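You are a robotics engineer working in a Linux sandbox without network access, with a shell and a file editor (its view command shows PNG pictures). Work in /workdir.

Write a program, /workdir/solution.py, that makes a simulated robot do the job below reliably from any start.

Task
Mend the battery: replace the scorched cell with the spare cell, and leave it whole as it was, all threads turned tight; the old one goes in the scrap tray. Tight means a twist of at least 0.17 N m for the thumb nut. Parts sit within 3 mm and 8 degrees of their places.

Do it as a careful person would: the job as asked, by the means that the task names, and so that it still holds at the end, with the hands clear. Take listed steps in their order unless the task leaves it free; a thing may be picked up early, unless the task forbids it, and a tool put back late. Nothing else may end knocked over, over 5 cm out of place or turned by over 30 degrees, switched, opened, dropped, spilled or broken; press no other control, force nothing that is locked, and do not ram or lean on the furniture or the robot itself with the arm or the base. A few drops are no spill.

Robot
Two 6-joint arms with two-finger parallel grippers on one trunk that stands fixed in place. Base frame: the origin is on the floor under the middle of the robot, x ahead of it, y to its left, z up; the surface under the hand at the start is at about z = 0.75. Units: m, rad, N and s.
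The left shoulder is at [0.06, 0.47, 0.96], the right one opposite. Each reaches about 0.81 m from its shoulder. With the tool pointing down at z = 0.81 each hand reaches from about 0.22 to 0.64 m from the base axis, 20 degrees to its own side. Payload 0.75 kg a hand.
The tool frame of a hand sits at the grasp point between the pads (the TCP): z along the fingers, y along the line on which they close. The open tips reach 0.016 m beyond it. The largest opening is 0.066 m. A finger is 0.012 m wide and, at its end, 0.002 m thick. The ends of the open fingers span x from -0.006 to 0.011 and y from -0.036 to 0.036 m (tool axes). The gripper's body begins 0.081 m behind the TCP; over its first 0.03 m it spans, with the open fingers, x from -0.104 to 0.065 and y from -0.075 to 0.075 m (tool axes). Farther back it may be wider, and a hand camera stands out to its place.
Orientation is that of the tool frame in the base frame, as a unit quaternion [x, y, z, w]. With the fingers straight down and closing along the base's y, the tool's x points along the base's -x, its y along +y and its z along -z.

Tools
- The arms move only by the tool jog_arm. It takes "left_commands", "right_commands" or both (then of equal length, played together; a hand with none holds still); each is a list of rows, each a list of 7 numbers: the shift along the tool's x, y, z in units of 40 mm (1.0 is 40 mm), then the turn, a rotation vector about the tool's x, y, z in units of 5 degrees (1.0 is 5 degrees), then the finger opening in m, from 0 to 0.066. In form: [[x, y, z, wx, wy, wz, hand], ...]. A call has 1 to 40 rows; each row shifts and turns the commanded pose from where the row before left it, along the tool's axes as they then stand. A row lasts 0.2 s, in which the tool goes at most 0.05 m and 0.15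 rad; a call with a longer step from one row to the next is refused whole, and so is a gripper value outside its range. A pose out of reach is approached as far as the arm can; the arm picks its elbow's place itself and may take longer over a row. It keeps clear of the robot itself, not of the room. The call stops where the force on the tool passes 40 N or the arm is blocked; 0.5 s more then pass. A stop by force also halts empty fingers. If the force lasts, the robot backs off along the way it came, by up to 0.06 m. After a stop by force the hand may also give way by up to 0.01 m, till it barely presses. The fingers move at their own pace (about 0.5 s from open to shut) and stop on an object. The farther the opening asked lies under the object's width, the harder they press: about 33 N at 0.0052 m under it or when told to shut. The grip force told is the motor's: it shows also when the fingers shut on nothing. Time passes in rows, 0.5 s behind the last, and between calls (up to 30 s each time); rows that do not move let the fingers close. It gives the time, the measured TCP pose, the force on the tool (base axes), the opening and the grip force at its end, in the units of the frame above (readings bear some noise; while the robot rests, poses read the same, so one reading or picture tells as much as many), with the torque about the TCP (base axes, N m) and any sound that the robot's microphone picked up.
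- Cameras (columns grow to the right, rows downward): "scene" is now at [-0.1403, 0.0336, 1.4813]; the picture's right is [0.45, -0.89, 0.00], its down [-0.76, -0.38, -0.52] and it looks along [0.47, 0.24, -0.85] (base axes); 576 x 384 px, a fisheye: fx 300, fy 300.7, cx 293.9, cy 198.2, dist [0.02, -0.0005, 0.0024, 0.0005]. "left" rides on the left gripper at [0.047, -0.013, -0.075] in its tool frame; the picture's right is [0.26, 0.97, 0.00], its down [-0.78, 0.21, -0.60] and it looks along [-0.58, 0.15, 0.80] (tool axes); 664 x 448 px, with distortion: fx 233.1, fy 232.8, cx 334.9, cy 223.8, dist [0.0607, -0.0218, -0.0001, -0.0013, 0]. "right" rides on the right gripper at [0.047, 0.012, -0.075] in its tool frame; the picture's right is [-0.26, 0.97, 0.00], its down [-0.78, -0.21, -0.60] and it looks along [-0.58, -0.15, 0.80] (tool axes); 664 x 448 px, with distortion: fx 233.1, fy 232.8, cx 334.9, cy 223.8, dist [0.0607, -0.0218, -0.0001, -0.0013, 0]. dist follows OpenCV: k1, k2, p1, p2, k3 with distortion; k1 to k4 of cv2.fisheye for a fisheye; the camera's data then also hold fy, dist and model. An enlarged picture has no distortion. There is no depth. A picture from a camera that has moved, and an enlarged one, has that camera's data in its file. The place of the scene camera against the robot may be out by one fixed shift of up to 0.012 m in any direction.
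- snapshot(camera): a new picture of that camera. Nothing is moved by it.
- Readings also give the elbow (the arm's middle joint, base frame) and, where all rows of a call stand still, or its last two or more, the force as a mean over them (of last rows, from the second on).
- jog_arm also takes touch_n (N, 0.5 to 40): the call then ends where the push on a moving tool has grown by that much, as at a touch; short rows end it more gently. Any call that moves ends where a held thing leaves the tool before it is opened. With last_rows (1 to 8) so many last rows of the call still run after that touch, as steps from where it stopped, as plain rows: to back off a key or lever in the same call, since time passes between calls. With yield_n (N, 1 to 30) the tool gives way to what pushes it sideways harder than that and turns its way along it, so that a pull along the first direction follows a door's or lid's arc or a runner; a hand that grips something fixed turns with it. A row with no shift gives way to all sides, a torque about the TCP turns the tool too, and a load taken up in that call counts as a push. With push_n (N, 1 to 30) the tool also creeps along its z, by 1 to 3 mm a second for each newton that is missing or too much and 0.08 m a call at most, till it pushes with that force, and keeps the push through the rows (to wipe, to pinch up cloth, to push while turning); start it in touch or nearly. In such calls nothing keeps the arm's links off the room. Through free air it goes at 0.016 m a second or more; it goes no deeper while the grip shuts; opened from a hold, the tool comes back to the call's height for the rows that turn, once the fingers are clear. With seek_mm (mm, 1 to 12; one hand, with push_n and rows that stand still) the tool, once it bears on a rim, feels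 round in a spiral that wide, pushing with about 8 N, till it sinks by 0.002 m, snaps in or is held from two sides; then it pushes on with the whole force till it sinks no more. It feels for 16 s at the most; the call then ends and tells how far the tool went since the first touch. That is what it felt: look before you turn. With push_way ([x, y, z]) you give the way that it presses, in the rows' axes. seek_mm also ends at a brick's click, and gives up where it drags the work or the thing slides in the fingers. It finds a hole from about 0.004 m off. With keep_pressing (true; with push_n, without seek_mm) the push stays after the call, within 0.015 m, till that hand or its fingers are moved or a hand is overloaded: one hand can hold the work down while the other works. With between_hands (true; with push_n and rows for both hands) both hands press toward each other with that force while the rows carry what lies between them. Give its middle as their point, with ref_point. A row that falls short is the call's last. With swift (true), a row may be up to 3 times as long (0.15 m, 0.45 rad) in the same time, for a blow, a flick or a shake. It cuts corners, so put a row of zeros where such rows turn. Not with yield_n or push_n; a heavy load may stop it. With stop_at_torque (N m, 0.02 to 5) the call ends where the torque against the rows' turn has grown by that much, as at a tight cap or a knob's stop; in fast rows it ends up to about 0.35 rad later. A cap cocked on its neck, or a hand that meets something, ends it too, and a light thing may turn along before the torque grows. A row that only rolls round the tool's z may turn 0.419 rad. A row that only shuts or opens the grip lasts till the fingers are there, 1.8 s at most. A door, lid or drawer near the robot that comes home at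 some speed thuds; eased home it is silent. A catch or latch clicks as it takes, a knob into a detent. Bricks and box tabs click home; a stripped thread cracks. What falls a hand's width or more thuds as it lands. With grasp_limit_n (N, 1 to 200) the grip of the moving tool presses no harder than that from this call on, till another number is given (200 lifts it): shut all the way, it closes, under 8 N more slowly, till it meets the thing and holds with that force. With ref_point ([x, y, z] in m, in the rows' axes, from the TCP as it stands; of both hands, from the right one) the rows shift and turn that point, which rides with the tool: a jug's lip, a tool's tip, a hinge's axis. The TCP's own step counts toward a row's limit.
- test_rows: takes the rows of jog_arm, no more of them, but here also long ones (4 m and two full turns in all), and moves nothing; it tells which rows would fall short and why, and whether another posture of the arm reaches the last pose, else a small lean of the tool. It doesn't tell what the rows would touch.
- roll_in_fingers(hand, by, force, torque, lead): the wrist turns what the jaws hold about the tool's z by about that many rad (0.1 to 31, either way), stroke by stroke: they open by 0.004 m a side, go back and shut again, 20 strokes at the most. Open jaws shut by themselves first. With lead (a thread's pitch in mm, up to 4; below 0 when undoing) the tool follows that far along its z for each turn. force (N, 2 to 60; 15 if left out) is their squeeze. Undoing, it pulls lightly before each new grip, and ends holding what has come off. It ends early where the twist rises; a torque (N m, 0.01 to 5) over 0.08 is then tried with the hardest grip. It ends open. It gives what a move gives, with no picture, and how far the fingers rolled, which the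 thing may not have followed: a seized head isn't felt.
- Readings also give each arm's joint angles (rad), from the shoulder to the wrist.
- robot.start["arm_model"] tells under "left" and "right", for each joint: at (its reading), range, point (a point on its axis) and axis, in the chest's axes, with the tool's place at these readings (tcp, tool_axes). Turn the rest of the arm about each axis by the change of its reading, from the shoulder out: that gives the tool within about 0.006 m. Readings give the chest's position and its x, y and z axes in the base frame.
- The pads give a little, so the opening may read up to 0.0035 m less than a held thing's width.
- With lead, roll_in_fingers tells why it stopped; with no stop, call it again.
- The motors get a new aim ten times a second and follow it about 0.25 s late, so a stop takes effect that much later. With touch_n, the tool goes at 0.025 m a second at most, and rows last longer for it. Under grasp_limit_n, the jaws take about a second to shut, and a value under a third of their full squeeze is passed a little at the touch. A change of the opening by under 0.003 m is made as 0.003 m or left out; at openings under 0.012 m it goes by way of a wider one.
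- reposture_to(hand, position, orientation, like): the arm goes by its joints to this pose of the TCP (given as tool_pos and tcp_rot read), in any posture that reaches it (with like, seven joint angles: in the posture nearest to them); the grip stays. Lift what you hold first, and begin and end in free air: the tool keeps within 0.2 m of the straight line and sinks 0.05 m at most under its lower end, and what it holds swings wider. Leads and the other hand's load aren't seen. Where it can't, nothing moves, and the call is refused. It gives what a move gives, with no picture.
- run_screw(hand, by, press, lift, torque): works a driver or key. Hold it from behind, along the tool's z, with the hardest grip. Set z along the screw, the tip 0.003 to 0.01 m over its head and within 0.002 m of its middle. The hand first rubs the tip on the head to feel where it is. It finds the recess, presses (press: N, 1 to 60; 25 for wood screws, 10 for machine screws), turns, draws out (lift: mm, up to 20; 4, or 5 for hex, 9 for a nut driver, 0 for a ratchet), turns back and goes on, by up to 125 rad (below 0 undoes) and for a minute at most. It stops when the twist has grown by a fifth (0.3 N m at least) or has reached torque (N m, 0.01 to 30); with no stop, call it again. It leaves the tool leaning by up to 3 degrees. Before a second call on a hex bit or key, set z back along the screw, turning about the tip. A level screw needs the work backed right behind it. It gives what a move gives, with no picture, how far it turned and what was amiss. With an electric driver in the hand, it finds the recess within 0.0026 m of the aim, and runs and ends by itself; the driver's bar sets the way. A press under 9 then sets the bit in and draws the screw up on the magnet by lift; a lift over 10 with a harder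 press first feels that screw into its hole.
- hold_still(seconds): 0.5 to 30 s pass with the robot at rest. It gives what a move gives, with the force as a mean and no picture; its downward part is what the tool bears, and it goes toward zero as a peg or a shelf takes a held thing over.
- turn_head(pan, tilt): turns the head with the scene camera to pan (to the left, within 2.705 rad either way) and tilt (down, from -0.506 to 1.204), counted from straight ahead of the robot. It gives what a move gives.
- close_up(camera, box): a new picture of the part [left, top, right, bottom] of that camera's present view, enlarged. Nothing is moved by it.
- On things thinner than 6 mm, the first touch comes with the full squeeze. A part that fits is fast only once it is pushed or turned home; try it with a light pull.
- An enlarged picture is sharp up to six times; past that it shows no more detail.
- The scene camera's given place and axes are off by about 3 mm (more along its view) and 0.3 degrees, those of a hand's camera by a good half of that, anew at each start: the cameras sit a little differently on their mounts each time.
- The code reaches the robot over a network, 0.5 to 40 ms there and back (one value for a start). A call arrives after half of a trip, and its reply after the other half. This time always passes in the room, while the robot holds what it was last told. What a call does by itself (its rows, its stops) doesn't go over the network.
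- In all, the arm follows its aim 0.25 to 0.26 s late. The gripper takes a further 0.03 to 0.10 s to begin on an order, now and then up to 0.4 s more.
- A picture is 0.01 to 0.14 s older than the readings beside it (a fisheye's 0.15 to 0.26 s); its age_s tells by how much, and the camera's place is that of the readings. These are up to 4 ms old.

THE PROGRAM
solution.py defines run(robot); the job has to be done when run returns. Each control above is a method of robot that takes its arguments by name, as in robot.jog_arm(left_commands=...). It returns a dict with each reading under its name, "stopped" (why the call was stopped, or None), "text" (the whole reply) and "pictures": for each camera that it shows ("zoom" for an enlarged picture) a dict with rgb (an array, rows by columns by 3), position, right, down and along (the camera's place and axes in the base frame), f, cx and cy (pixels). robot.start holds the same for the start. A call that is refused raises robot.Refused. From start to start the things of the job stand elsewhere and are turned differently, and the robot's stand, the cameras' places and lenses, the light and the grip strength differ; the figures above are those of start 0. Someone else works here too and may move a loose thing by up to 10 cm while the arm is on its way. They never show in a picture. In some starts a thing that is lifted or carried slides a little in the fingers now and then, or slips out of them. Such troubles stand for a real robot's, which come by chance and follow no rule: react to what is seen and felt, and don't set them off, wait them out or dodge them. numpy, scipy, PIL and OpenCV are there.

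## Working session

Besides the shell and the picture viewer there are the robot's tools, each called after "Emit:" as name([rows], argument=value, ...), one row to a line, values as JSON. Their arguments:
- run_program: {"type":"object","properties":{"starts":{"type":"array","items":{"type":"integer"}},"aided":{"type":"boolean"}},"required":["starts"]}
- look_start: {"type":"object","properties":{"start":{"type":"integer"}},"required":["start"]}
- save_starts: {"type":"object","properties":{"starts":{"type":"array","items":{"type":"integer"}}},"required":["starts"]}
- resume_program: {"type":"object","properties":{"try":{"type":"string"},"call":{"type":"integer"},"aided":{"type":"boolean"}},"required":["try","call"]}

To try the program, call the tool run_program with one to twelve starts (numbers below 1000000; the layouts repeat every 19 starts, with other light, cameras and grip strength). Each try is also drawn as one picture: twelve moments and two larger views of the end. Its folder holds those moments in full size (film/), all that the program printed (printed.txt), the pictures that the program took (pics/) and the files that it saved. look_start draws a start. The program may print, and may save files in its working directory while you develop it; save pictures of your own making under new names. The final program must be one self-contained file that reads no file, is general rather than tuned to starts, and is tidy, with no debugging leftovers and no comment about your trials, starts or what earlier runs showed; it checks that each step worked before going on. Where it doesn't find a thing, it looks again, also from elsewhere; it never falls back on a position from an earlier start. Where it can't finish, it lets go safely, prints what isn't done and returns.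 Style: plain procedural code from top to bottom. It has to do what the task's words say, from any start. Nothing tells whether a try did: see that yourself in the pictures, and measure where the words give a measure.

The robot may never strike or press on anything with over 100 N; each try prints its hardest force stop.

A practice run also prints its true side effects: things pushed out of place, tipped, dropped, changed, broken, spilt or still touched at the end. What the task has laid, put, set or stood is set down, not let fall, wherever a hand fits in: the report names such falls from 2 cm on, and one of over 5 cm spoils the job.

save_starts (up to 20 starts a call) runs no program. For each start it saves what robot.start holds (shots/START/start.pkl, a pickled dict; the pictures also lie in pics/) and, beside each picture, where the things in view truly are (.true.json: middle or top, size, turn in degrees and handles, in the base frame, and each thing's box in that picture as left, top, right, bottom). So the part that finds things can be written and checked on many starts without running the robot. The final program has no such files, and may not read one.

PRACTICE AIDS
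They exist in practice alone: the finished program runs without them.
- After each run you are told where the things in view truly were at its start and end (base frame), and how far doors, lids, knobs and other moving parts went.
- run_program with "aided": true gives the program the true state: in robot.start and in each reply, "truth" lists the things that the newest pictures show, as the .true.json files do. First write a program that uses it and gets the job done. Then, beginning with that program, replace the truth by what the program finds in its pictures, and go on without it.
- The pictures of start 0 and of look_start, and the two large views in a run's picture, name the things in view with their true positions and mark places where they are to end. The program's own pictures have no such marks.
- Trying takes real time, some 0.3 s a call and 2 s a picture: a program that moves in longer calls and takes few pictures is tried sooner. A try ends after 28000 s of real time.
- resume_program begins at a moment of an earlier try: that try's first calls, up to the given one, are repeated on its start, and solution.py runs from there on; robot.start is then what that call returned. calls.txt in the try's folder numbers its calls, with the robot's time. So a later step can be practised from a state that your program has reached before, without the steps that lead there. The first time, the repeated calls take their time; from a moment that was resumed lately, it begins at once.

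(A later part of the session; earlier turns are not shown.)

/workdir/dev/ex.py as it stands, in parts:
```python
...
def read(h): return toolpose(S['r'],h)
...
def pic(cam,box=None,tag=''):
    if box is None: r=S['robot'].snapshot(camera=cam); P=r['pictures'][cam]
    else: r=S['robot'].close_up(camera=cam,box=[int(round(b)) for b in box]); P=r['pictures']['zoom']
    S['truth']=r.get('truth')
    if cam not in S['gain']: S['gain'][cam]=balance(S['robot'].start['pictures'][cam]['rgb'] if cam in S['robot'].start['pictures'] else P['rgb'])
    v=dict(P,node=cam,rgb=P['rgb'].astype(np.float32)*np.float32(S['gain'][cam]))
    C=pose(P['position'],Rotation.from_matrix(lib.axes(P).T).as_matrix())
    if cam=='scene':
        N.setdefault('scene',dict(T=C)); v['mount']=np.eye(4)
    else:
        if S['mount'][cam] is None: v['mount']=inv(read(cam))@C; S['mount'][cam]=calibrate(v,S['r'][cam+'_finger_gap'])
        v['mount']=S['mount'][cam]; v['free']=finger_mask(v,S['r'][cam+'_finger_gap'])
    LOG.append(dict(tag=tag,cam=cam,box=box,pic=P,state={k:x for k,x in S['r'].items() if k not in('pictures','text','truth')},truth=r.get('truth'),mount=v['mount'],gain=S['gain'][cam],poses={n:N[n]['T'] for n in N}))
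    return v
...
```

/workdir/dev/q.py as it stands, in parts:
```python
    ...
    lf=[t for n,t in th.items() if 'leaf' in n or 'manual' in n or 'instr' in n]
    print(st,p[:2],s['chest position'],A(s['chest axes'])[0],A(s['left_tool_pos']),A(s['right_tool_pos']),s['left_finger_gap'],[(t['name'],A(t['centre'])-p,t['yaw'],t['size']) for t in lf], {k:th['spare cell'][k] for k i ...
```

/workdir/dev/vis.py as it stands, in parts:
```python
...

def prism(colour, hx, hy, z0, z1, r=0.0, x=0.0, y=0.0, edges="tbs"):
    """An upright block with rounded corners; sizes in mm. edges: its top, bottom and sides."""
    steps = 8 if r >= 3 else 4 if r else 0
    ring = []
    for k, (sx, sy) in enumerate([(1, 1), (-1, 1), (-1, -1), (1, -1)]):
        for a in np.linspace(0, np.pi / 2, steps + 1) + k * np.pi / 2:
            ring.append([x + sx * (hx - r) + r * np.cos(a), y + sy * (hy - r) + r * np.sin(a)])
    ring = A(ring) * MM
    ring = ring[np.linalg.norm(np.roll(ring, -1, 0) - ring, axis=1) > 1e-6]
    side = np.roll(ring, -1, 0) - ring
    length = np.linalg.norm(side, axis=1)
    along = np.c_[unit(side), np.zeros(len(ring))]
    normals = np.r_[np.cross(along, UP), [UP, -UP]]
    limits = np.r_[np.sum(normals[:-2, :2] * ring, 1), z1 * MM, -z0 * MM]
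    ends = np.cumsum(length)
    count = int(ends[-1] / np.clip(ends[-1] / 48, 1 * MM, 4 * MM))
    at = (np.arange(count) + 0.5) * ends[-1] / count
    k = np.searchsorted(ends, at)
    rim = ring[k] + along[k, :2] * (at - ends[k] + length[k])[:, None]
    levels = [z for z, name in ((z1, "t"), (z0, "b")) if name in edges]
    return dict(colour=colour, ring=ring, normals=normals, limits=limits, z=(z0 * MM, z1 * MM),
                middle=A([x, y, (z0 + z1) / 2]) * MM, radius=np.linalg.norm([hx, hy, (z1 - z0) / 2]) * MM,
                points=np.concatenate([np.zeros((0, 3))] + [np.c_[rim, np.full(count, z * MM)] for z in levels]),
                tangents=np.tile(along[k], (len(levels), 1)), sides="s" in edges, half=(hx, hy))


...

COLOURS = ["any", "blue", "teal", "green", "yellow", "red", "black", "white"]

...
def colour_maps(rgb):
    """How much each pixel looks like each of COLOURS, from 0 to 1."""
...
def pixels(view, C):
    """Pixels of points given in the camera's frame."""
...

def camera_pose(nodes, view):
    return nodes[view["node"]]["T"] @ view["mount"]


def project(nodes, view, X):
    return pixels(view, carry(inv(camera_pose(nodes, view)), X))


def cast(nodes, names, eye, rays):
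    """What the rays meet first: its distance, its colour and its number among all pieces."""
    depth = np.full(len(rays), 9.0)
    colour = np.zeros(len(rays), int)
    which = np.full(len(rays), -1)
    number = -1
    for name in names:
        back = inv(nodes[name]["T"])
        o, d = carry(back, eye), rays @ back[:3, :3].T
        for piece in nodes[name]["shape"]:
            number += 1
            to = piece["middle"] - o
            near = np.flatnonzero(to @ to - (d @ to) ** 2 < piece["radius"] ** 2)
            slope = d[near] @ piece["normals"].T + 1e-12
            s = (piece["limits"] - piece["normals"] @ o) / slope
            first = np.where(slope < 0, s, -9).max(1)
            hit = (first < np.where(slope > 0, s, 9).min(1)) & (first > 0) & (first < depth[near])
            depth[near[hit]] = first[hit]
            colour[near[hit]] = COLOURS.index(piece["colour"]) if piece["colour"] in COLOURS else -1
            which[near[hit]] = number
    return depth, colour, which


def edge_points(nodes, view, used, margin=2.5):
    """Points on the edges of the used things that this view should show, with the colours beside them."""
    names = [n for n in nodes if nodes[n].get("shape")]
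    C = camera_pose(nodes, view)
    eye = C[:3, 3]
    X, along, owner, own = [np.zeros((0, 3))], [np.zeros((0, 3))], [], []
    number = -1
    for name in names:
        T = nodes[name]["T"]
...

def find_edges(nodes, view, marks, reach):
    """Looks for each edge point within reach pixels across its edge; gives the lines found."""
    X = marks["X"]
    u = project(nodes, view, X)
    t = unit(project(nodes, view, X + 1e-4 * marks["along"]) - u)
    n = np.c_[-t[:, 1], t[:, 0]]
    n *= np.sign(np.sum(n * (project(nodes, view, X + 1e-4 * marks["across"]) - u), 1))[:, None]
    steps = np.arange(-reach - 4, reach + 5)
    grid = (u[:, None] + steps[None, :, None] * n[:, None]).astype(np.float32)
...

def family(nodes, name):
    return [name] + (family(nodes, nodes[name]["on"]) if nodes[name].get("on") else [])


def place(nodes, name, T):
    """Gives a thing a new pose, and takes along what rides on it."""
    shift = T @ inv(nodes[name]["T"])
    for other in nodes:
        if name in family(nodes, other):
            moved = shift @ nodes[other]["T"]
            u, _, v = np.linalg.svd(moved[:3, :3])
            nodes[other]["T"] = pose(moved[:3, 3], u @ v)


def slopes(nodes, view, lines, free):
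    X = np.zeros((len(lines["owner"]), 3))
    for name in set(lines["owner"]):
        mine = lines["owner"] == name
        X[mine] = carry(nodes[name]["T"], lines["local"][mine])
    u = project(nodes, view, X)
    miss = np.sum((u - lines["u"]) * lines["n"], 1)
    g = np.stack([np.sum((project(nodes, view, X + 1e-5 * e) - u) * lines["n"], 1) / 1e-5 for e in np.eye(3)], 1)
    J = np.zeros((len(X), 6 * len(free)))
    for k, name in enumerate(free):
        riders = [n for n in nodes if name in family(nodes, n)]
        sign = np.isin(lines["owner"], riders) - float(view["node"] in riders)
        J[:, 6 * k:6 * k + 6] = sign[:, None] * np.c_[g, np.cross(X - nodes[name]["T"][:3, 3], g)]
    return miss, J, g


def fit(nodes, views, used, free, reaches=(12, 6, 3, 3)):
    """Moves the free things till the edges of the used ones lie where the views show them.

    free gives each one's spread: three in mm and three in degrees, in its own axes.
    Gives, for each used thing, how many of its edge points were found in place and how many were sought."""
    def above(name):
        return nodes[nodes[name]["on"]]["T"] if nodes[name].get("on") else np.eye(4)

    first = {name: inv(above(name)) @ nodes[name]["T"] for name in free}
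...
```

```bash
cd /workdir; mkdir -p src; python3 - <<'EOF'
v=open('dev/vis.py').read()
a=v.index('def prism(')
head=v[:a]
open('src/a_base.py','w').write('''"""Mends the battery pack: swaps its scorched cell for the spare one and closes the pack again.

The program keeps a model of the things (WORLD) and lays it over the pictures, edge on edge.
That tells where each thing is, and where a hand truly is, which its readings only roughly do.
"""
import cv2
import numpy as np
from scipy.spatial.transform import Rotation

A = np.array
MM = 0.001
DEG = np.pi / 180
UP = A([0.0, 0.0, 1.0])

WORLD = {}  # name -> pose "T", "shape" and, if it rides on another thing or a hand, "on"
ARMS = {}  # side -> commanded pose and opening, and what is known of that arm's errors
NOW = {}  # the robot and its latest readings


# ---------------------------------------------------------------- poses

def unit(v):
    return v / np.maximum(np.linalg.norm(v, axis=-1, keepdims=True), 1e-12)


def turn(vector):
    return Rotation.from_rotvec(np.asarray(vector, float)).as_matrix()


def turn_of(R):
    return Rotation.from_matrix(R).as_rotvec()


def about_y(angle):
    return A([[np.cos(angle), 0, np.sin(angle)], [0, 1, 0], [-np.sin(angle), 0, np.cos(angle)]])


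def about_z(angle):
    return A([[np.cos(angle), -np.sin(angle), 0], [np.sin(angle), np.cos(angle), 0], [0, 0, 1]])


def pose(p=(0, 0, 0), R=np.eye(3)):
    T = np.eye(4)
    T[:3, :3], T[:3, 3] = R, p
    return T


def inv(T):
    return pose(-T[:3, :3].T @ T[:3, 3], T[:3, :3].T)


def carry(T, X):
    return np.asarray(X, float) @ T[:3, :3].T + T[:3, 3]


def nudge(T, d):
    """T shifted by d[:3] and turned about its own origin by d[3:], both in base axes."""
    return pose(T[:3, 3] + d[:3], turn(d[3:]) @ T[:3, :3])


def between(T0, T1):
    return np.r_[T1[:3, 3] - T0[:3, 3], turn_of(T1[:3, :3] @ T0[:3, :3].T)]


def above(T, height):
    return pose(T[:3, 3] + height * UP, T[:3, :3])


def heading(v):
    return np.arctan2(v[1], v[0])


def at(name):
    return WORLD[name]["T"]


def family(name):
    """The thing and all that it rides on."""
    return [name] + (family(WORLD[name]["on"]) if WORLD[name].get("on") else [])


def riders(name):
    return [other for other in WORLD if name in family(other)]


def place(name, T):
    """Gives a thing a new pose in the model, and takes along what rides on it."""
    shift = T @ inv(at(name))
    for other in riders(name):
        moved = shift @ at(other)
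        u, _, v = np.linalg.svd(moved[:3, :3])
        WORLD[other]["T"] = pose(moved[:3, 3], u @ v)


''')
open('src/b_shapes.py','w').write('''# ---------------------------------------------------------------- shapes of the things (mm)

def prism(colour, hx, hy, z0, z1, r=0.0, x=0.0, y=0.0, edges="tbs"):
    """An upright block with rounded corners. edges: whether its top, bottom and sides are sought."""
    steps = 8 if r >= 3 else 4 if r else 0
    ring = []
    for k, (sx, sy) in enumerate([(1, 1), (-1, 1), (-1, -1), (1, -1)]):
        for a in np.linspace(0, np.pi / 2, steps + 1) + k * np.pi / 2:
            ring.append([x + sx * (hx - r) + r * np.cos(a), y + sy * (hy - r) + r * np.sin(a)])
    ring = A(ring) * MM
    ring = ring[np.linalg.norm(np.roll(ring, -1, 0) - ring, axis=1) > 1e-6]
    side = np.roll(ring, -1, 0) - ring
    length = np.linalg.norm(side, axis=1)
    along = np.c_[unit(side), np.zeros(len(ring))]
    normals = np.r_[np.cross(along, UP), [UP, -UP]]
    ends = np.cumsum(length)
    count = int(ends[-1] / np.clip(ends[-1] / 48, 1 * MM, 4 * MM))
    way = (np.arange(count) + 0.5) * ends[-1] / count
    k = np.searchsorted(ends, way)
    rim = ring[k] + along[k, :2] * (way - ends[k] + length[k])[:, None]
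    levels = [z for z, name in ((z1, "t"), (z0, "b")) if name in edges]
    return dict(colour=colour, ring=ring, normals=normals, z=(z0 * MM, z1 * MM), r=r * MM, sides="s" in edges,
                limits=np.r_[np.sum(normals[:-2, :2] * ring, 1), z1 * MM, -z0 * MM],
                middle=A([x, y, (z0 + z1) / 2]) * MM, half=A([hx, hy, (z1 - z0) / 2]) * MM,
                points=np.concatenate([np.zeros((0, 3))] + [np.c_[rim, np.full(count, z * MM)] for z in levels]),
                tangents=np.tile(along[k], (len(levels), 1)))


def disc(colour, r, z0, z1, x=0.0, y=0.0, edges="tbs"):
    return prism(colour, r, r, z0, z1, r, x, y, edges)


TABLE_TOP, MAT_TOP = 0.75, 0.756
SLOTS = (57, 19, -19, -57)
POSTS = (88, -88)
SLOT_FLOOR, SLOT_TOP, POST_TOP, COVER_TOP, STUD_TOP = 10, 37.9, 75, 85, 91
CELL_LENGTH, CELL_RADIUS = 65, 9

MAT = [prism("teal", 74.8, 199.8, -6, 0, 2), disc("black", 14, 0, 14, -10, 165),
       disc("hole", 10, 14, 14.05, -10, 165, edges="")]
HOLDER = [prism("any", 41.4, 109.4, 0, 7.7), prism("blue", 20, 97.9, 7.7, SLOT_TOP, 3, edges="ts"),
          disc("red", 6.9, SLOT_TOP, POST_TOP, y=POSTS[0]), disc("black", 6.9, SLOT_TOP, POST_TOP, y=POSTS[1])]
HOLDER += [disc("hole", 3, POST_TOP, STUD_TOP, y=y, edges="") for y in POSTS]
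HOLDER += [prism(("red", "black")[k % 2], 0.05, 15, 18, 33.8, x=-20.05, y=y) for k, y in enumerate(SLOTS)]
BOARD = [prism("green", 15, 98, 0, 2), prism("yellow", 7.9, 12.7, 2, 22.1)]
BOARD += [disc("black", 2.6, 22.1, 22.15, y=y, edges="t") for y in (6, -6)]
BOARD += [prism(colour, 7, 1.25, 22.1, 22.15, y=y, edges="t") for colour, y in (("red", 11.6), ("black", -11.6))]
COVER = [prism("blue", 21.9, 100.8, 0.2, 7.9, 4), prism("black", 9.5, 14.6, 7.9, 7.95, edges="t")]
NUT = [disc("black", 8.5, 0, 4), disc("black", 12.36, 4, 12.9)]
TRAY = [prism("red", 65, 45, 0, 4)]
TRAY += [prism("red", 65, 1.5, 4, 28, y=y) for y in (43.5, -43.5)]
TRAY += [prism("red", 1.5, 45, 4, 28, x=x) for x in (63.5, -63.5)]


def cell_shape(colour):
    """A cell about its middle, with its plus end towards z."""
    return [disc(colour, CELL_RADIUS, -32.5, 31.5), disc("red", CELL_RADIUS, 31.5, 32, edges="t"),
            disc("hole", 4.5, 32, 32.5, edges="")]


''')
b=v[v.index('COLOURS = '):]
for x,y in [('camera_pose(nodes, view)','camera_pose(view)'),('project(nodes, view,','project(view,'),('cast(nodes, names,','cast(names,'),('edge_points(nodes, view','edge_points(view'),('find_edges(nodes, view','find_edges(view'),('slopes(nodes, view','slopes(view'),('fit(nodes, views','fit(views'),('family(nodes, ','family('),('place(nodes, ','place('),
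  ('nodes[name]["T"]','at(name)'),('nodes[view["node"]]["T"]','at(view["node"])'),('nodes[nodes[name]["on"]]["T"]','at(WORLD[name]["on"])'),('piece["radius"] ** 2','piece["half"] @ piece["half"]'),('above(name)','carrier(name)'),('nodes','WORLD')]:
    b=b.replace(x,y)
b=b[:b.index('def family(')]+b[b.index('def slopes('):]
b=b.replace('''        riders = [n for n in WORLD if name in family(n)]
        sign = np.isin(lines["owner"], riders) - float(view["node"] in riders)''','''        sign = np.isin(lines["owner"], riders(name)) - float(name in family(view["node"]))''')
open('src/c_fit.py','w').write('# ---------------------------------------------------------------- laying the model over a picture\n\n'+b+'\n\n')
EOF
cat > src/d_arm.py <<'EOF'
# ---------------------------------------------------------------- the arms

SIDES = ("right", "left")
SHOULDER = {"left": A([0.06, 0.47, 0.96]), "right": A([0.06, -0.47, 0.96])}
UPPER_ARM, FOREARM, HAND = 0.30594, 0.3, 0.1997
LOWEST = A([-120, -40, 34, -150, 14, -169]) * DEG
HIGHEST = A([120, 76, 150, 150, 119, 169]) * DEG
OPEN = 0.066


def tool(point, yaw, tilt=0.0, pad=(0, 0, 0)):
    """The hand over a point, with pad (mm, its own axes) on it. It leans towards yaw, its camera's far side."""
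    R = about_z(yaw) @ about_y(np.pi + tilt)
    return pose(point - R @ pad * MM, R)


def forward(side, q):
    upper = about_z(q[0]) @ about_y(q[1])
    fore = upper @ about_y(q[2])
    R = fore @ about_z(q[3]) @ about_y(q[4]) @ about_z(q[5])
    return pose(SHOULDER[side] + UPPER_ARM * upper[:, 2] + FOREARM * fore[:, 2] + HAND * R[:, 2], R)


def joints(side, T):
    w = T[:3, 3] - HAND * T[:3, 2] - SHOULDER[side]
    elbow = np.arccos(np.clip((w @ w - UPPER_ARM ** 2 - FOREARM ** 2) / (2 * UPPER_ARM * FOREARM), -1, 1))
    lean = np.arctan2(np.hypot(*w[:2]), w[2]) - np.arctan2(np.sin(elbow), UPPER_ARM / FOREARM + np.cos(elbow))
    M = (about_z(heading(w)) @ about_y(lean + elbow)).T @ T[:3, :3]
    return A([heading(w), lean, elbow, heading(M[:, 2]), np.arccos(min(M[2, 2], 1)), np.arctan2(M[2, 1], -M[2, 0])])


def joints_for(side, T):
    """The joint readings at which the hand truly is at T."""
    return joints(side, nudge(T, -ARMS[side]["error"]))


def in_reach(side, T):
    q = joints_for(side, T)
    return np.all((LOWEST < q) & (q < HIGHEST))


def reading(side):
    return pose(NOW[side + "_tool_pos"], Rotation.from_quat(NOW[side + "_tcp_rot"]).as_matrix())


def note(reply):
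    NOW.update(reply)
    for side in SIDES:
        place(side, nudge(reading(side), ARMS[side]["error"]))


def lag(side, q, way):
    """How far each joint stays from its command while it turns in the given way: sag and friction."""
    out = UPPER_ARM * np.sin(q[1]) + FOREARM * np.sin(q[1] + q[2])
    friction = A([0.13, 0.35 + 1.75 * out, 0.3, 0.1, 0.17, 0.1])
    return ARMS[side]["bias"] + (A([0, 3 * out - 0.85, 0, 0, 0, 0]) - way * friction) * DEG


def play(side, rows, **options):
    """Plays rows and one at rest. Tells whether they ran to their end."""
    rows = [[*map(float, row), float(ARMS[side]["gap"])] for row in rows + [np.zeros(6)]]
    for first in range(0, len(rows), 40):
        note(NOW["robot"].jog_arm(**{side + "_commands": rows[first:first + 40]}, **options))
        if NOW["stopped"]:
            ARMS[side]["aim"] = reading(side)
            return False
    return True


def rows_to(side, q, way):
    """The rows that bring the joints to q when they turn in the given way."""
    T0, T = ARMS[side]["aim"], forward(side, q - lag(side, q, way))
    ARMS[side]["aim"] = T
    shift, spin = T[:3, 3] - T0[:3, 3], turn_of(T0[:3, :3].T @ T[:3, :3])
    count = int(max(np.linalg.norm(shift) / 0.048, np.linalg.norm(spin) / 0.147)) + 1
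    return [np.r_[shift @ T0[:3, :3] @ turn(spin * k / count) / 0.04, spin / (5 * DEG)] / count for k in range(count)]


def line(side, q0, q1, pace):
    """Joint angles along the straight line from q0 to q1, the wrist rolling within its range."""
    T0, T1 = forward(side, q0), forward(side, q1)
    shift, spin = T1[:3, 3] - T0[:3, 3], np.cross(T0[:3, 2], T1[:3, 2])
    spin = unit(spin) * np.arctan2(np.linalg.norm(spin), T0[:3, 2] @ T1[:3, 2])
    count = int(max(np.linalg.norm(shift) / pace, np.hypot(np.linalg.norm(spin), q1[5] - q0[5]) / 0.125)) + 1
    return [np.r_[joints(side, pose(T0[:3, 3] + s * shift, turn(s * spin) @ T0[:3, :3]))[:5],
                  q0[5] + s * (q1[5] - q0[5])] for s in np.arange(1, count + 1) / count]


def path(side, goals, pace):
    steps = [joints(side, reading(side))]
    for goal in goals:
        steps += line(side, steps[-1], joints_for(side, goal), pace)
    return steps


def move(side, *goals, pace=0.025, touching=False, **options):
    """Takes the hand through the goals, making up for the joints' lag, which it learns in free air."""
    steps = path(side, goals, pace)
    rows, way = [], np.zeros(6)
    for before, q in zip(steps, steps[1:]):
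        way = np.clip(way + (q - before) / (0.1 * DEG), -1, 1)
        rows += rows_to(side, q, way)
    done = play(side, rows, **options)
    if done and not touching:
        ARMS[side]["bias"] += np.clip(0.6 * (joints(side, reading(side)) - steps[-1]), -0.5 * DEG, 0.5 * DEG)
    return done


def settle(side, T, across=0.7, along=1.5, tries=6):
    """Moves to T till the hand is within so many mm of it, across and along the upright."""
    for _ in range(tries):
        miss = between(at(side), T)
        if np.hypot(*miss[:2]) < across * MM and abs(miss[2]) < along * MM and np.linalg.norm(miss[3:]) < 0.8 * DEG:
            break
        move(side, T, pace=0.01)


def rest(side):
    """Takes the strain off the joints, so that they stay where they are."""
    play(side, rows_to(side, joints(side, reading(side)), 0))


def roll(side, angle, step=0.41, **options):
    """Rolls the hand, which points down, about itself: anticlockwise from above."""
    count = int(abs(angle) / step) + 1
    ARMS[side]["aim"] = ARMS[side]["aim"] @ pose(R=about_z(-angle))
    return play(side, [A([0, 0, 0, 0, 0, -angle / count / (5 * DEG)])] * count, **options)


def grip(side, gap):
    ARMS[side]["gap"] = gap
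    play(side, [])
    return NOW[side + "_finger_gap"]


EOF
cat > src/e_room.py <<'EOF'
# ---------------------------------------------------------------- keeping clear

# Cross sections (z, x from, x to, y from, y to) in mm: a finger from its inner face, and the parts of the body.
FINGER = [(16, -5, 11, 0, 3), (-8, -10, 15, 0, 13), (-25, -16, 25, 0, 22), (-45, -20, 31, 0, 27), (-81, -20, 25, 0, 27)]
BODY = [[(-81, -35, 35, -75, 75), (-112, -35, 35, -75, 75)], [(-81, -104, 65, -28, 28), (-140, -104, 40, -28, 28)],
        [(-63, 35, 60, -25, 25), (-81, 35, 60, -25, 25)], [(-112, -40, 40, -40, 40), (-230, -40, 40, -40, 40)]]


def skin(sections, spacing):
    """Points on the surface through these cross sections."""
    points = []
    for first, last in zip(A(sections, float), A(sections[1:], float)):
        for z, x0, x1, y0, y1 in np.linspace(first, last, int(abs(last[0] - first[0]) / spacing) + 2):
            xs, ys = (np.linspace(a, b, int((b - a) / spacing) + 2) for a, b in ((x0, x1), (y0, y1)))
            points += [(x, y, z) for x in xs for y in ys if z == sections[0][0] or x in (x0, x1) or y in (y0, y1)]
    return A(points) * MM


FINGER_SKIN = skin(FINGER, 9)
BODY_SKIN = np.concatenate([skin(part, 18) for part in BODY])


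def fingers(gap):
    one = FINGER_SKIN + [0, gap / 2, 0]
    return np.r_[one, one * [1, -1, 1]]


def outline(name):
    """Points on a thing and on what rides on it, in its own frame."""
    points = [np.zeros((0, 3))]
    for other in riders(name):
        for piece in WORLD[other].get("shape", []):
            rim = piece["points"][::2, :2]
            heights = np.linspace(*piece["z"], int(piece["half"][2] / (5 * MM)) + 2)
            points += [carry(inv(at(name)) @ at(other), np.c_[rim, np.full(len(rim), z)]) for z in heights]
    return np.concatenate(points)


def distance(X, skip=()):
    """How near each point comes to the things that stand about, but for those to skip."""
    nearest = np.full(len(X), 1.0)
    low, high = X.min(0), X.max(0)
    for name, thing in WORLD.items():
        if name in skip or family(name)[-1] in SIDES:
            continue
        for piece in thing.get("shape", []) + thing.get("solid", []):
            middle = carry(thing["T"], piece["middle"])
            if piece["half"].min() < 0.1 * MM or \
                    np.linalg.norm(middle - np.clip(middle, low, high)) > np.linalg.norm(piece["half"]) + 0.03:
                continue
            out = np.abs((X - middle) @ thing["T"][:3, :3]) - piece["half"]
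            flat = np.linalg.norm(np.maximum(out[:, :2] + piece["r"], 0), axis=1) - piece["r"]
            nearest = np.minimum(nearest, np.hypot(np.maximum(flat, 0), np.maximum(out[:, 2], 0)))
    return nearest


def room(X, skip=()):
    return min(distance(X, skip).min(), X[:, 2].min() - TABLE_TOP)


def fits(side, T, gap, skip=()):
    """Whether the hand reaches T and has room there; its fingers may come near the things to skip."""
    return (in_reach(side, T) and in_reach(side, above(T, 0.04)) and room(carry(T, BODY_SKIN)) > 0.012
            and distance(carry(T, fingers(gap)), [*skip, "mat"]).min() > 0.004)


def travel(side, goal):
    """Takes the hand up, over and down to the goal, no higher than it and its load need."""
    X = np.r_[BODY_SKIN, fingers(NOW[side + "_finger_gap"]), fingers(ARMS[side]["gap"]), outline(side)]
    for height in np.arange(0, 0.32, 0.02):
        level = min(at(side)[2, 3], goal[2, 3]) + height
        tops = [pose([*T[:2, 3], max(level, T[2, 3])], T[:3, :3]) for T in (at(side), goal)]
        tops = [drawn_in(side, T) for T in tops]
        steps = line(side, joints_for(side, tops[0]), joints_for(side, tops[1]), 0.015)
        if all(room(carry(nudge(forward(side, q), ARMS[side]["error"]), X)) > 0.014 for q in steps):
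            if not move(side, *tops, goal):
                raise RuntimeError(f"the {side} arm was stopped on its way: {NOW['stopped']}")
            return
    raise RuntimeError(f"the {side} hand has no free way")


def drawn_in(side, T):
    """T, brought towards the shoulder if the arm would be stretched out there."""
    while joints_for(side, T)[2] < 22 * DEG:
        T = pose(T[:3, 3] + 0.005 * unit((SHOULDER[side] - T[:3, 3]) * [1, 1, 0]), T[:3, :3])
    return T


def parked(side, swing=35 * DEG):
    yaw = swing if side == "right" else -swing
    return tool(SHOULDER[side] + about_z(yaw) @ [0.24, 0, 0.13], yaw)


def park(side):
    if np.linalg.norm(at(side)[:3, 3] - parked(side)[:3, 3]) > 0.03:
        travel(side, parked(side))


EOF
cat > src/f_see.py <<'EOF'
# ---------------------------------------------------------------- looking

# Corners of a finger's rubber face (mm, from its inner side), and the edges between them that show clearly.
FINGER_CORNERS = A([[8.63, 0.6, 16.91], [-1.3, 0.22, 15.95], [-17.34, 4.46, -30], [13.6, 11.61, -8]])
FINGER_EDGES = [(0, 1, 0.15, 0.85, 8), (1, 2, 0.05, 0.95, 20), (0, 3, 0.1, 0.95, 20)]

# How far a pose may be off: three spreads in mm and three in degrees, in the thing's own axes.
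ON_A_SURFACE = [5, 5, 0.01, 0.01, 0.01, 5]
HAND_SPREAD = [6, 6, 6, 3, 3, 3]
FAR, NEAR, CLOSE = (32, 24, 12, 6, 3, 3), (14, 7, 3, 3), (6, 3, 3)

PLAN_STEP = 0.002
PLAN = np.stack(np.meshgrid(np.arange(0.1, 0.8, PLAN_STEP), np.arange(-0.55, 0.65, PLAN_STEP), indexing="ij"), -1)


def white_balance(rgb):
    light = rgb.reshape(-1, 3)[::7] + 1.0
    grey = light[(light.min(1) > 0.72 * light.max(1)) & (light.max(1) > 110) & (light.max(1) < 245)]
    if len(grey) < 200:
        return np.ones(3, np.float32)
    return np.float32([1.03, 1, 0.97] / np.median(grey / grey.mean(1, keepdims=True), 0))


def beside_fingers(view, gap):
    """The part of a hand camera's picture that its fingers leave free."""
    free = np.ones(view["rgb"].shape[:2], np.uint8)
    for sign in (-1, 1):
        for pair in zip(FINGER, FINGER[1:]):
            X = (skin(pair, 9) + [0, gap / 2 - 0.5 * MM, 1.5 * MM]) * [1, sign, 1]
            C = carry(inv(view["mount"]), X)
            u = np.clip(pixels(view, C[C[:, 2] > 0.005]), -20000, 20000)
            cv2.fillConvexPoly(free, cv2.convexHull(u.astype(np.int32)), 0)
    return free


def true_mount(view, gap):
    """Where a hand camera sits on its hand, from where it shows the fingers' edges."""
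    X, along = [], []
    for sign in (1, -1):
        corners = (FINGER_CORNERS * MM + [0, gap / 2, 0]) * [1, sign, 1]
        for a, b, first, last, count in FINGER_EDGES:
            X += [corners[a] + s * (corners[b] - corners[a]) for s in np.linspace(first, last, count)]
            along += [unit(corners[b] - corners[a])] * count
    X, along = A(X), A(along)
    inside = np.c_[np.full(len(X), 0.003), np.sign(X[:, 1]) * (gap / 2 + 0.004), np.full(len(X), -0.005)]
    across = unit(np.cross(X - view["mount"][:3, 3], along))
    across *= np.sign(np.sum(across * (X - inside), 1))[:, None]
    marks = dict(X=X, local=X, along=along, across=across, owner=np.full(len(X), "fingers"),
                 before=np.full(len(X), COLOURS.index("black")), after=np.zeros(len(X), int))
    WORLD.update(lens=dict(T=view["mount"]), fingers=dict(T=pose()))
    loose = dict(view, node="lens", mount=pose())
    W = np.diag(np.repeat([1.5 * MM, 0.15 * DEG], 3) ** -2.0)
    for reach in (14, 8, 3, 3):
        lines = find_edges(loose, marks, reach)
        for width in np.geomspace(reach, 0.4, 6):
            miss, J, _ = slopes(loose, lines, ["lens"])
            w = 4 * lines["found"] / (1 + (miss / width) ** 2) ** 2
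            pull = J.T @ (w * miss) + W @ between(view["mount"], at("lens"))
            place("lens", nudge(at("lens"), -np.linalg.solve(J.T @ (J * w[:, None]) + W, pull)))
    del WORLD["fingers"]
    return WORLD.pop("lens")["T"]


def picture(camera, box=None):
    if box is None:
        view = NOW["robot"].snapshot(camera=camera)["pictures"][camera]
    else:
        view = NOW["robot"].close_up(camera=camera, box=[int(b) for b in box])["pictures"]["zoom"]
    axes = Rotation.from_matrix(A([view["right"], view["down"], view["along"]], float).T).as_matrix()
    lens = pose(view["position"], axes)
    gain = NOW.setdefault(camera + " balance", white_balance(view["rgb"]))
    view = dict(view, node=camera, rgb=view["rgb"] * gain)
    if camera == "scene":
        WORLD.setdefault("scene", dict(T=pose(view["position"])))
        return dict(view, mount=pose(R=axes))
    arm, gap = ARMS[camera], NOW[camera + "_finger_gap"]
    if arm["mount"] is None:
        arm["mount"] = true_mount(dict(view, mount=inv(reading(camera)) @ lens), gap)
    view["mount"] = arm["mount"]
    view["free"] = beside_fingers(view, gap)
    return view


def close_up(view, X, half):
    """An enlarged picture round the point X, of at least so many metres each way."""
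    height, width = view["rgb"].shape[:2]
    ways = camera_pose(view)[:3, :2].T * half
    size = np.abs(project(view, X + ways) - project(view, X - ways)).max() / 2
    size = np.clip(size, 24, height / 2 - 1) * A([1 if view["node"] == "scene" else width / height, 1])
    middle = np.clip(project(view, X), size, [width, height] - size)
    return picture(view["node"], [*(middle - size), *(middle + size)])


def things():
    return [name for name in WORLD if WORLD[name].get("shape")]


def shown(count, least=12):
    """Whether enough of a thing's edges were found where the model has them."""
    return count[0] >= max(least, 0.6 * count[1])


def look(side, free=None, zoom=(), reaches=NEAR):
    """Corrects the hand's pose, and those of the free things, by its camera. zoom: points and sizes to enlarge."""
    views = [picture(side)]
    free = {side: HAND_SPREAD, **(free or {})}
    tally = fit(views, things(), free, reaches)
    if zoom:
        views += [close_up(views[0], X, half) for X, half in zoom]
        tally = fit(views, things(), free, (8, 4, 3))
    ARMS[side]["error"] = between(reading(side), at(side))
    return tally


def from_above(view, z):
    """The picture laid on the plan of the table at the height z, and the points of that plan."""
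    X = np.dstack([PLAN, np.full(PLAN.shape[:2], z)])
    return cv2.remap(view["rgb"], np.float32(project(view, X)), None, cv2.INTER_LINEAR, borderValue=(-1, -1, -1)), X


def patches(view, colour, z, areas, but=()):
    """Middles and directions of the patches of a colour that no known thing explains, the largest first."""
    rgb, X = from_above(view, z)
    mask = (colour_maps(np.maximum(rgb, 0))[..., COLOURS.index(colour)] > 0.5) & (rgb[..., 0] >= 0)
    eye = camera_pose(view)[:3, 3]
    known = cast([name for name in things() if name not in but], eye, unit(X[mask] - eye))[1]
    mask[mask] = known != COLOURS.index(colour)
    mask = cv2.morphologyEx(np.uint8(mask), cv2.MORPH_OPEN, np.ones((2, 2)), anchor=(0, 0))
    count, labels = cv2.connectedComponents(cv2.dilate(mask, np.ones((3, 3))))
    found = []
    for k in range(1, count):
        points = PLAN[(labels == k) & (mask > 0)]
        area = len(points) * PLAN_STEP ** 2 / MM ** 2
        if areas[0] < area < areas[1]:
            middle, size, angle = cv2.minAreaRect(np.float32(points))
            found.append((area, A([*middle, z]), angle * DEG + (size[0] < size[1]) * np.pi / 2))
    return [item[1:] for item in sorted(found, key=lambda item: -item[0])]


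def best_guess(views, name, guesses, spread, reaches=FAR):
    """Tries the guessed poses of a thing on the pictures and keeps the best. Tells whether that one is shown."""
    results = [(-np.inf, at(name), (0, 0))]
    for T in guesses:
        place(name, T)
        count = np.sum(list(fit(views, riders(name), {name: spread}, reaches).values()), 0)
        results.append((3 * count[0] - 2 * count[1], at(name), count))
    _, T, count = max(results, key=lambda result: result[0])
    place(name, T)
    return shown(count)


EOF
cat > dev/build.py <<'EOF'
import glob
def build():
    return ''.join(open(f).read() for f in sorted(glob.glob('/workdir/src/*.py'))).rstrip()+'\n'
if __name__=='__main__':
    open('/workdir/dev/core.py','w').write(build())
EOF
python3 dev/build.py; cd dev; python3 -c "
import core; print(len(core.FINGER_SKIN),len(core.BODY_SKIN))"; sed -n 1,200p ../src/c_fit.py | grep -n "WORLD" 
```

```text
262 471
63:        for piece in WORLD[name]["shape"]:
79:    names = [n for n in WORLD if WORLD[n].get("shape")]
87:        for piece in WORLD[name]["shape"]:
179:        return at(WORLD[name]["on"]) if WORLD[name].get("on") else np.eye(4)
```

```bash
cd /workdir; ls; ls src dev runs; cat src/a_base.py src/b_shapes.py
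```

```text
dev
pics
runs
shots
solution.py
src
start0
dev:
__pycache__
arm.py
build.py
core.py
dims.py
ex.py
fing.py
fr.py
lib.py
q.py
t1.py
vis.py

runs:
002_start1
003_start1
004_start1
005_start1
005_start3
006_start1
007_start1
008_start1
009_start1
010_start1
010_start3
010_start5
011_start1
011_start3
012_start1
012_start2
012_start3
012_start4

src:
a_base.py
b_shapes.py
c_fit.py
d_arm.py
e_room.py
f_see.py
"""Mends the battery pack: swaps its scorched cell for the spare one and closes the pack again.

The program keeps a model of the things (WORLD) and lays it over the pictures, edge on edge.
That tells where each thing is, and where a hand truly is, which its readings only roughly do.
"""
import cv2
import numpy as np
from scipy.spatial.transform import Rotation

A = np.array
MM = 0.001
DEG = np.pi / 180
UP = A([0.0, 0.0, 1.0])

WORLD = {}  # name -> pose "T", "shape" and, if it rides on another thing or a hand, "on"
ARMS = {}  # side -> commanded pose and opening, and what is known of that arm's errors
NOW = {}  # the robot and its latest readings


# ---------------------------------------------------------------- poses

def unit(v):
    return v / np.maximum(np.linalg.norm(v, axis=-1, keepdims=True), 1e-12)


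def turn(vector):
    return Rotation.from_rotvec(np.asarray(vector, float)).as_matrix()


def turn_of(R):
    return Rotation.from_matrix(R).as_rotvec()


def about_y(angle):
    return A([[np.cos(angle), 0, np.sin(angle)], [0, 1, 0], [-np.sin(angle), 0, np.cos(angle)]])


def about_z(angle):
    return A([[np.cos(angle), -np.sin(angle), 0], [np.sin(angle), np.cos(angle), 0], [0, 0, 1]])


def pose(p=(0, 0, 0), R=np.eye(3)):
    T = np.eye(4)
    T[:3, :3], T[:3, 3] = R, p
    return T


def inv(T):
    return pose(-T[:3, :3].T @ T[:3, 3], T[:3, :3].T)


def carry(T, X):
    return np.asarray(X, float) @ T[:3, :3].T + T[:3, 3]


def nudge(T, d):
    """T shifted by d[:3] and turned about its own origin by d[3:], both in base axes."""
    return pose(T[:3, 3] + d[:3], turn(d[3:]) @ T[:3, :3])


def between(T0, T1):
    return np.r_[T1[:3, 3] - T0[:3, 3], turn_of(T1[:3, :3] @ T0[:3, :3].T)]


def above(T, height):
    return pose(T[:3, 3] + height * UP, T[:3, :3])


def heading(v):
    return np.arctan2(v[1], v[0])


def at(name):
    return WORLD[name]["T"]


def family(name):
    """The thing and all that it rides on."""
    return [name] + (family(WORLD[name]["on"]) if WORLD[name].get("on") else [])


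def riders(name):
    return [other for other in WORLD if name in family(other)]


def place(name, T):
    """Gives a thing a new pose in the model, and takes along what rides on it."""
    shift = T @ inv(at(name))
    for other in riders(name):
        moved = shift @ at(other)
        u, _, v = np.linalg.svd(moved[:3, :3])
        WORLD[other]["T"] = pose(moved[:3, 3], u @ v)


# ---------------------------------------------------------------- shapes of the things (mm)

def prism(colour, hx, hy, z0, z1, r=0.0, x=0.0, y=0.0, edges="tbs"):
    """An upright block with rounded corners. edges: whether its top, bottom and sides are sought."""
    steps = 8 if r >= 3 else 4 if r else 0
    ring = []
    for k, (sx, sy) in enumerate([(1, 1), (-1, 1), (-1, -1), (1, -1)]):
        for a in np.linspace(0, np.pi / 2, steps + 1) + k * np.pi / 2:
            ring.append([x + sx * (hx - r) + r * np.cos(a), y + sy * (hy - r) + r * np.sin(a)])
    ring = A(ring) * MM
    ring = ring[np.linalg.norm(np.roll(ring, -1, 0) - ring, axis=1) > 1e-6]
    side = np.roll(ring, -1, 0) - ring
    length = np.linalg.norm(side, axis=1)
    along = np.c_[unit(side), np.zeros(len(ring))]
    normals = np.r_[np.cross(along, UP), [UP, -UP]]
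    ends = np.cumsum(length)
    count = int(ends[-1] / np.clip(ends[-1] / 48, 1 * MM, 4 * MM))
    way = (np.arange(count) + 0.5) * ends[-1] / count
    k = np.searchsorted(ends, way)
    rim = ring[k] + along[k, :2] * (way - ends[k] + length[k])[:, None]
    levels = [z for z, name in ((z1, "t"), (z0, "b")) if name in edges]
    return dict(colour=colour, ring=ring, normals=normals, z=(z0 * MM, z1 * MM), r=r * MM, sides="s" in edges,
                limits=np.r_[np.sum(normals[:-2, :2] * ring, 1), z1 * MM, -z0 * MM],
                middle=A([x, y, (z0 + z1) / 2]) * MM, half=A([hx, hy, (z1 - z0) / 2]) * MM,
                points=np.concatenate([np.zeros((0, 3))] + [np.c_[rim, np.full(count, z * MM)] for z in levels]),
                tangents=np.tile(along[k], (len(levels), 1)))


def disc(colour, r, z0, z1, x=0.0, y=0.0, edges="tbs"):
    return prism(colour, r, r, z0, z1, r, x, y, edges)


TABLE_TOP, MAT_TOP = 0.75, 0.756
SLOTS = (57, 19, -19, -57)
POSTS = (88, -88)
SLOT_FLOOR, SLOT_TOP, POST_TOP, COVER_TOP, STUD_TOP = 10, 37.9, 75, 85, 91
CELL_LENGTH, CELL_RADIUS = 65, 9

MAT = [prism("teal", 74.8, 199.8, -6, 0, 2), disc("black", 14, 0, 14, -10, 165),
       disc("hole", 10, 14, 14.05, -10, 165, edges="")]
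HOLDER = [prism("any", 41.4, 109.4, 0, 7.7), prism("blue", 20, 97.9, 7.7, SLOT_TOP, 3, edges="ts"),
          disc("red", 6.9, SLOT_TOP, POST_TOP, y=POSTS[0]), disc("black", 6.9, SLOT_TOP, POST_TOP, y=POSTS[1])]
HOLDER += [disc("hole", 3, POST_TOP, STUD_TOP, y=y, edges="") for y in POSTS]
HOLDER += [prism(("red", "black")[k % 2], 0.05, 15, 18, 33.8, x=-20.05, y=y) for k, y in enumerate(SLOTS)]
BOARD = [prism("green", 15, 98, 0, 2), prism("yellow", 7.9, 12.7, 2, 22.1)]
BOARD += [disc("black", 2.6, 22.1, 22.15, y=y, edges="t") for y in (6, -6)]
BOARD += [prism(colour, 7, 1.25, 22.1, 22.15, y=y, edges="t") for colour, y in (("red", 11.6), ("black", -11.6))]
COVER = [prism("blue", 21.9, 100.8, 0.2, 7.9, 4), prism("black", 9.5, 14.6, 7.9, 7.95, edges="t")]
NUT = [disc("black", 8.5, 0, 4), disc("black", 12.36, 4, 12.9)]
TRAY = [prism("red", 65, 45, 0, 4)]
TRAY += [prism("red", 65, 1.5, 4, 28, y=y) for y in (43.5, -43.5)]
TRAY += [prism("red", 1.5, 45, 4, 28, x=x) for x in (63.5, -63.5)]


def cell_shape(colour):
    """A cell about its middle, with its plus end towards z."""
    return [disc(colour, CELL_RADIUS, -32.5, 31.5), disc("red", CELL_RADIUS, 31.5, 32, edges="t"),
            disc("hole", 4.5, 32, 32.5, edges="")]
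```

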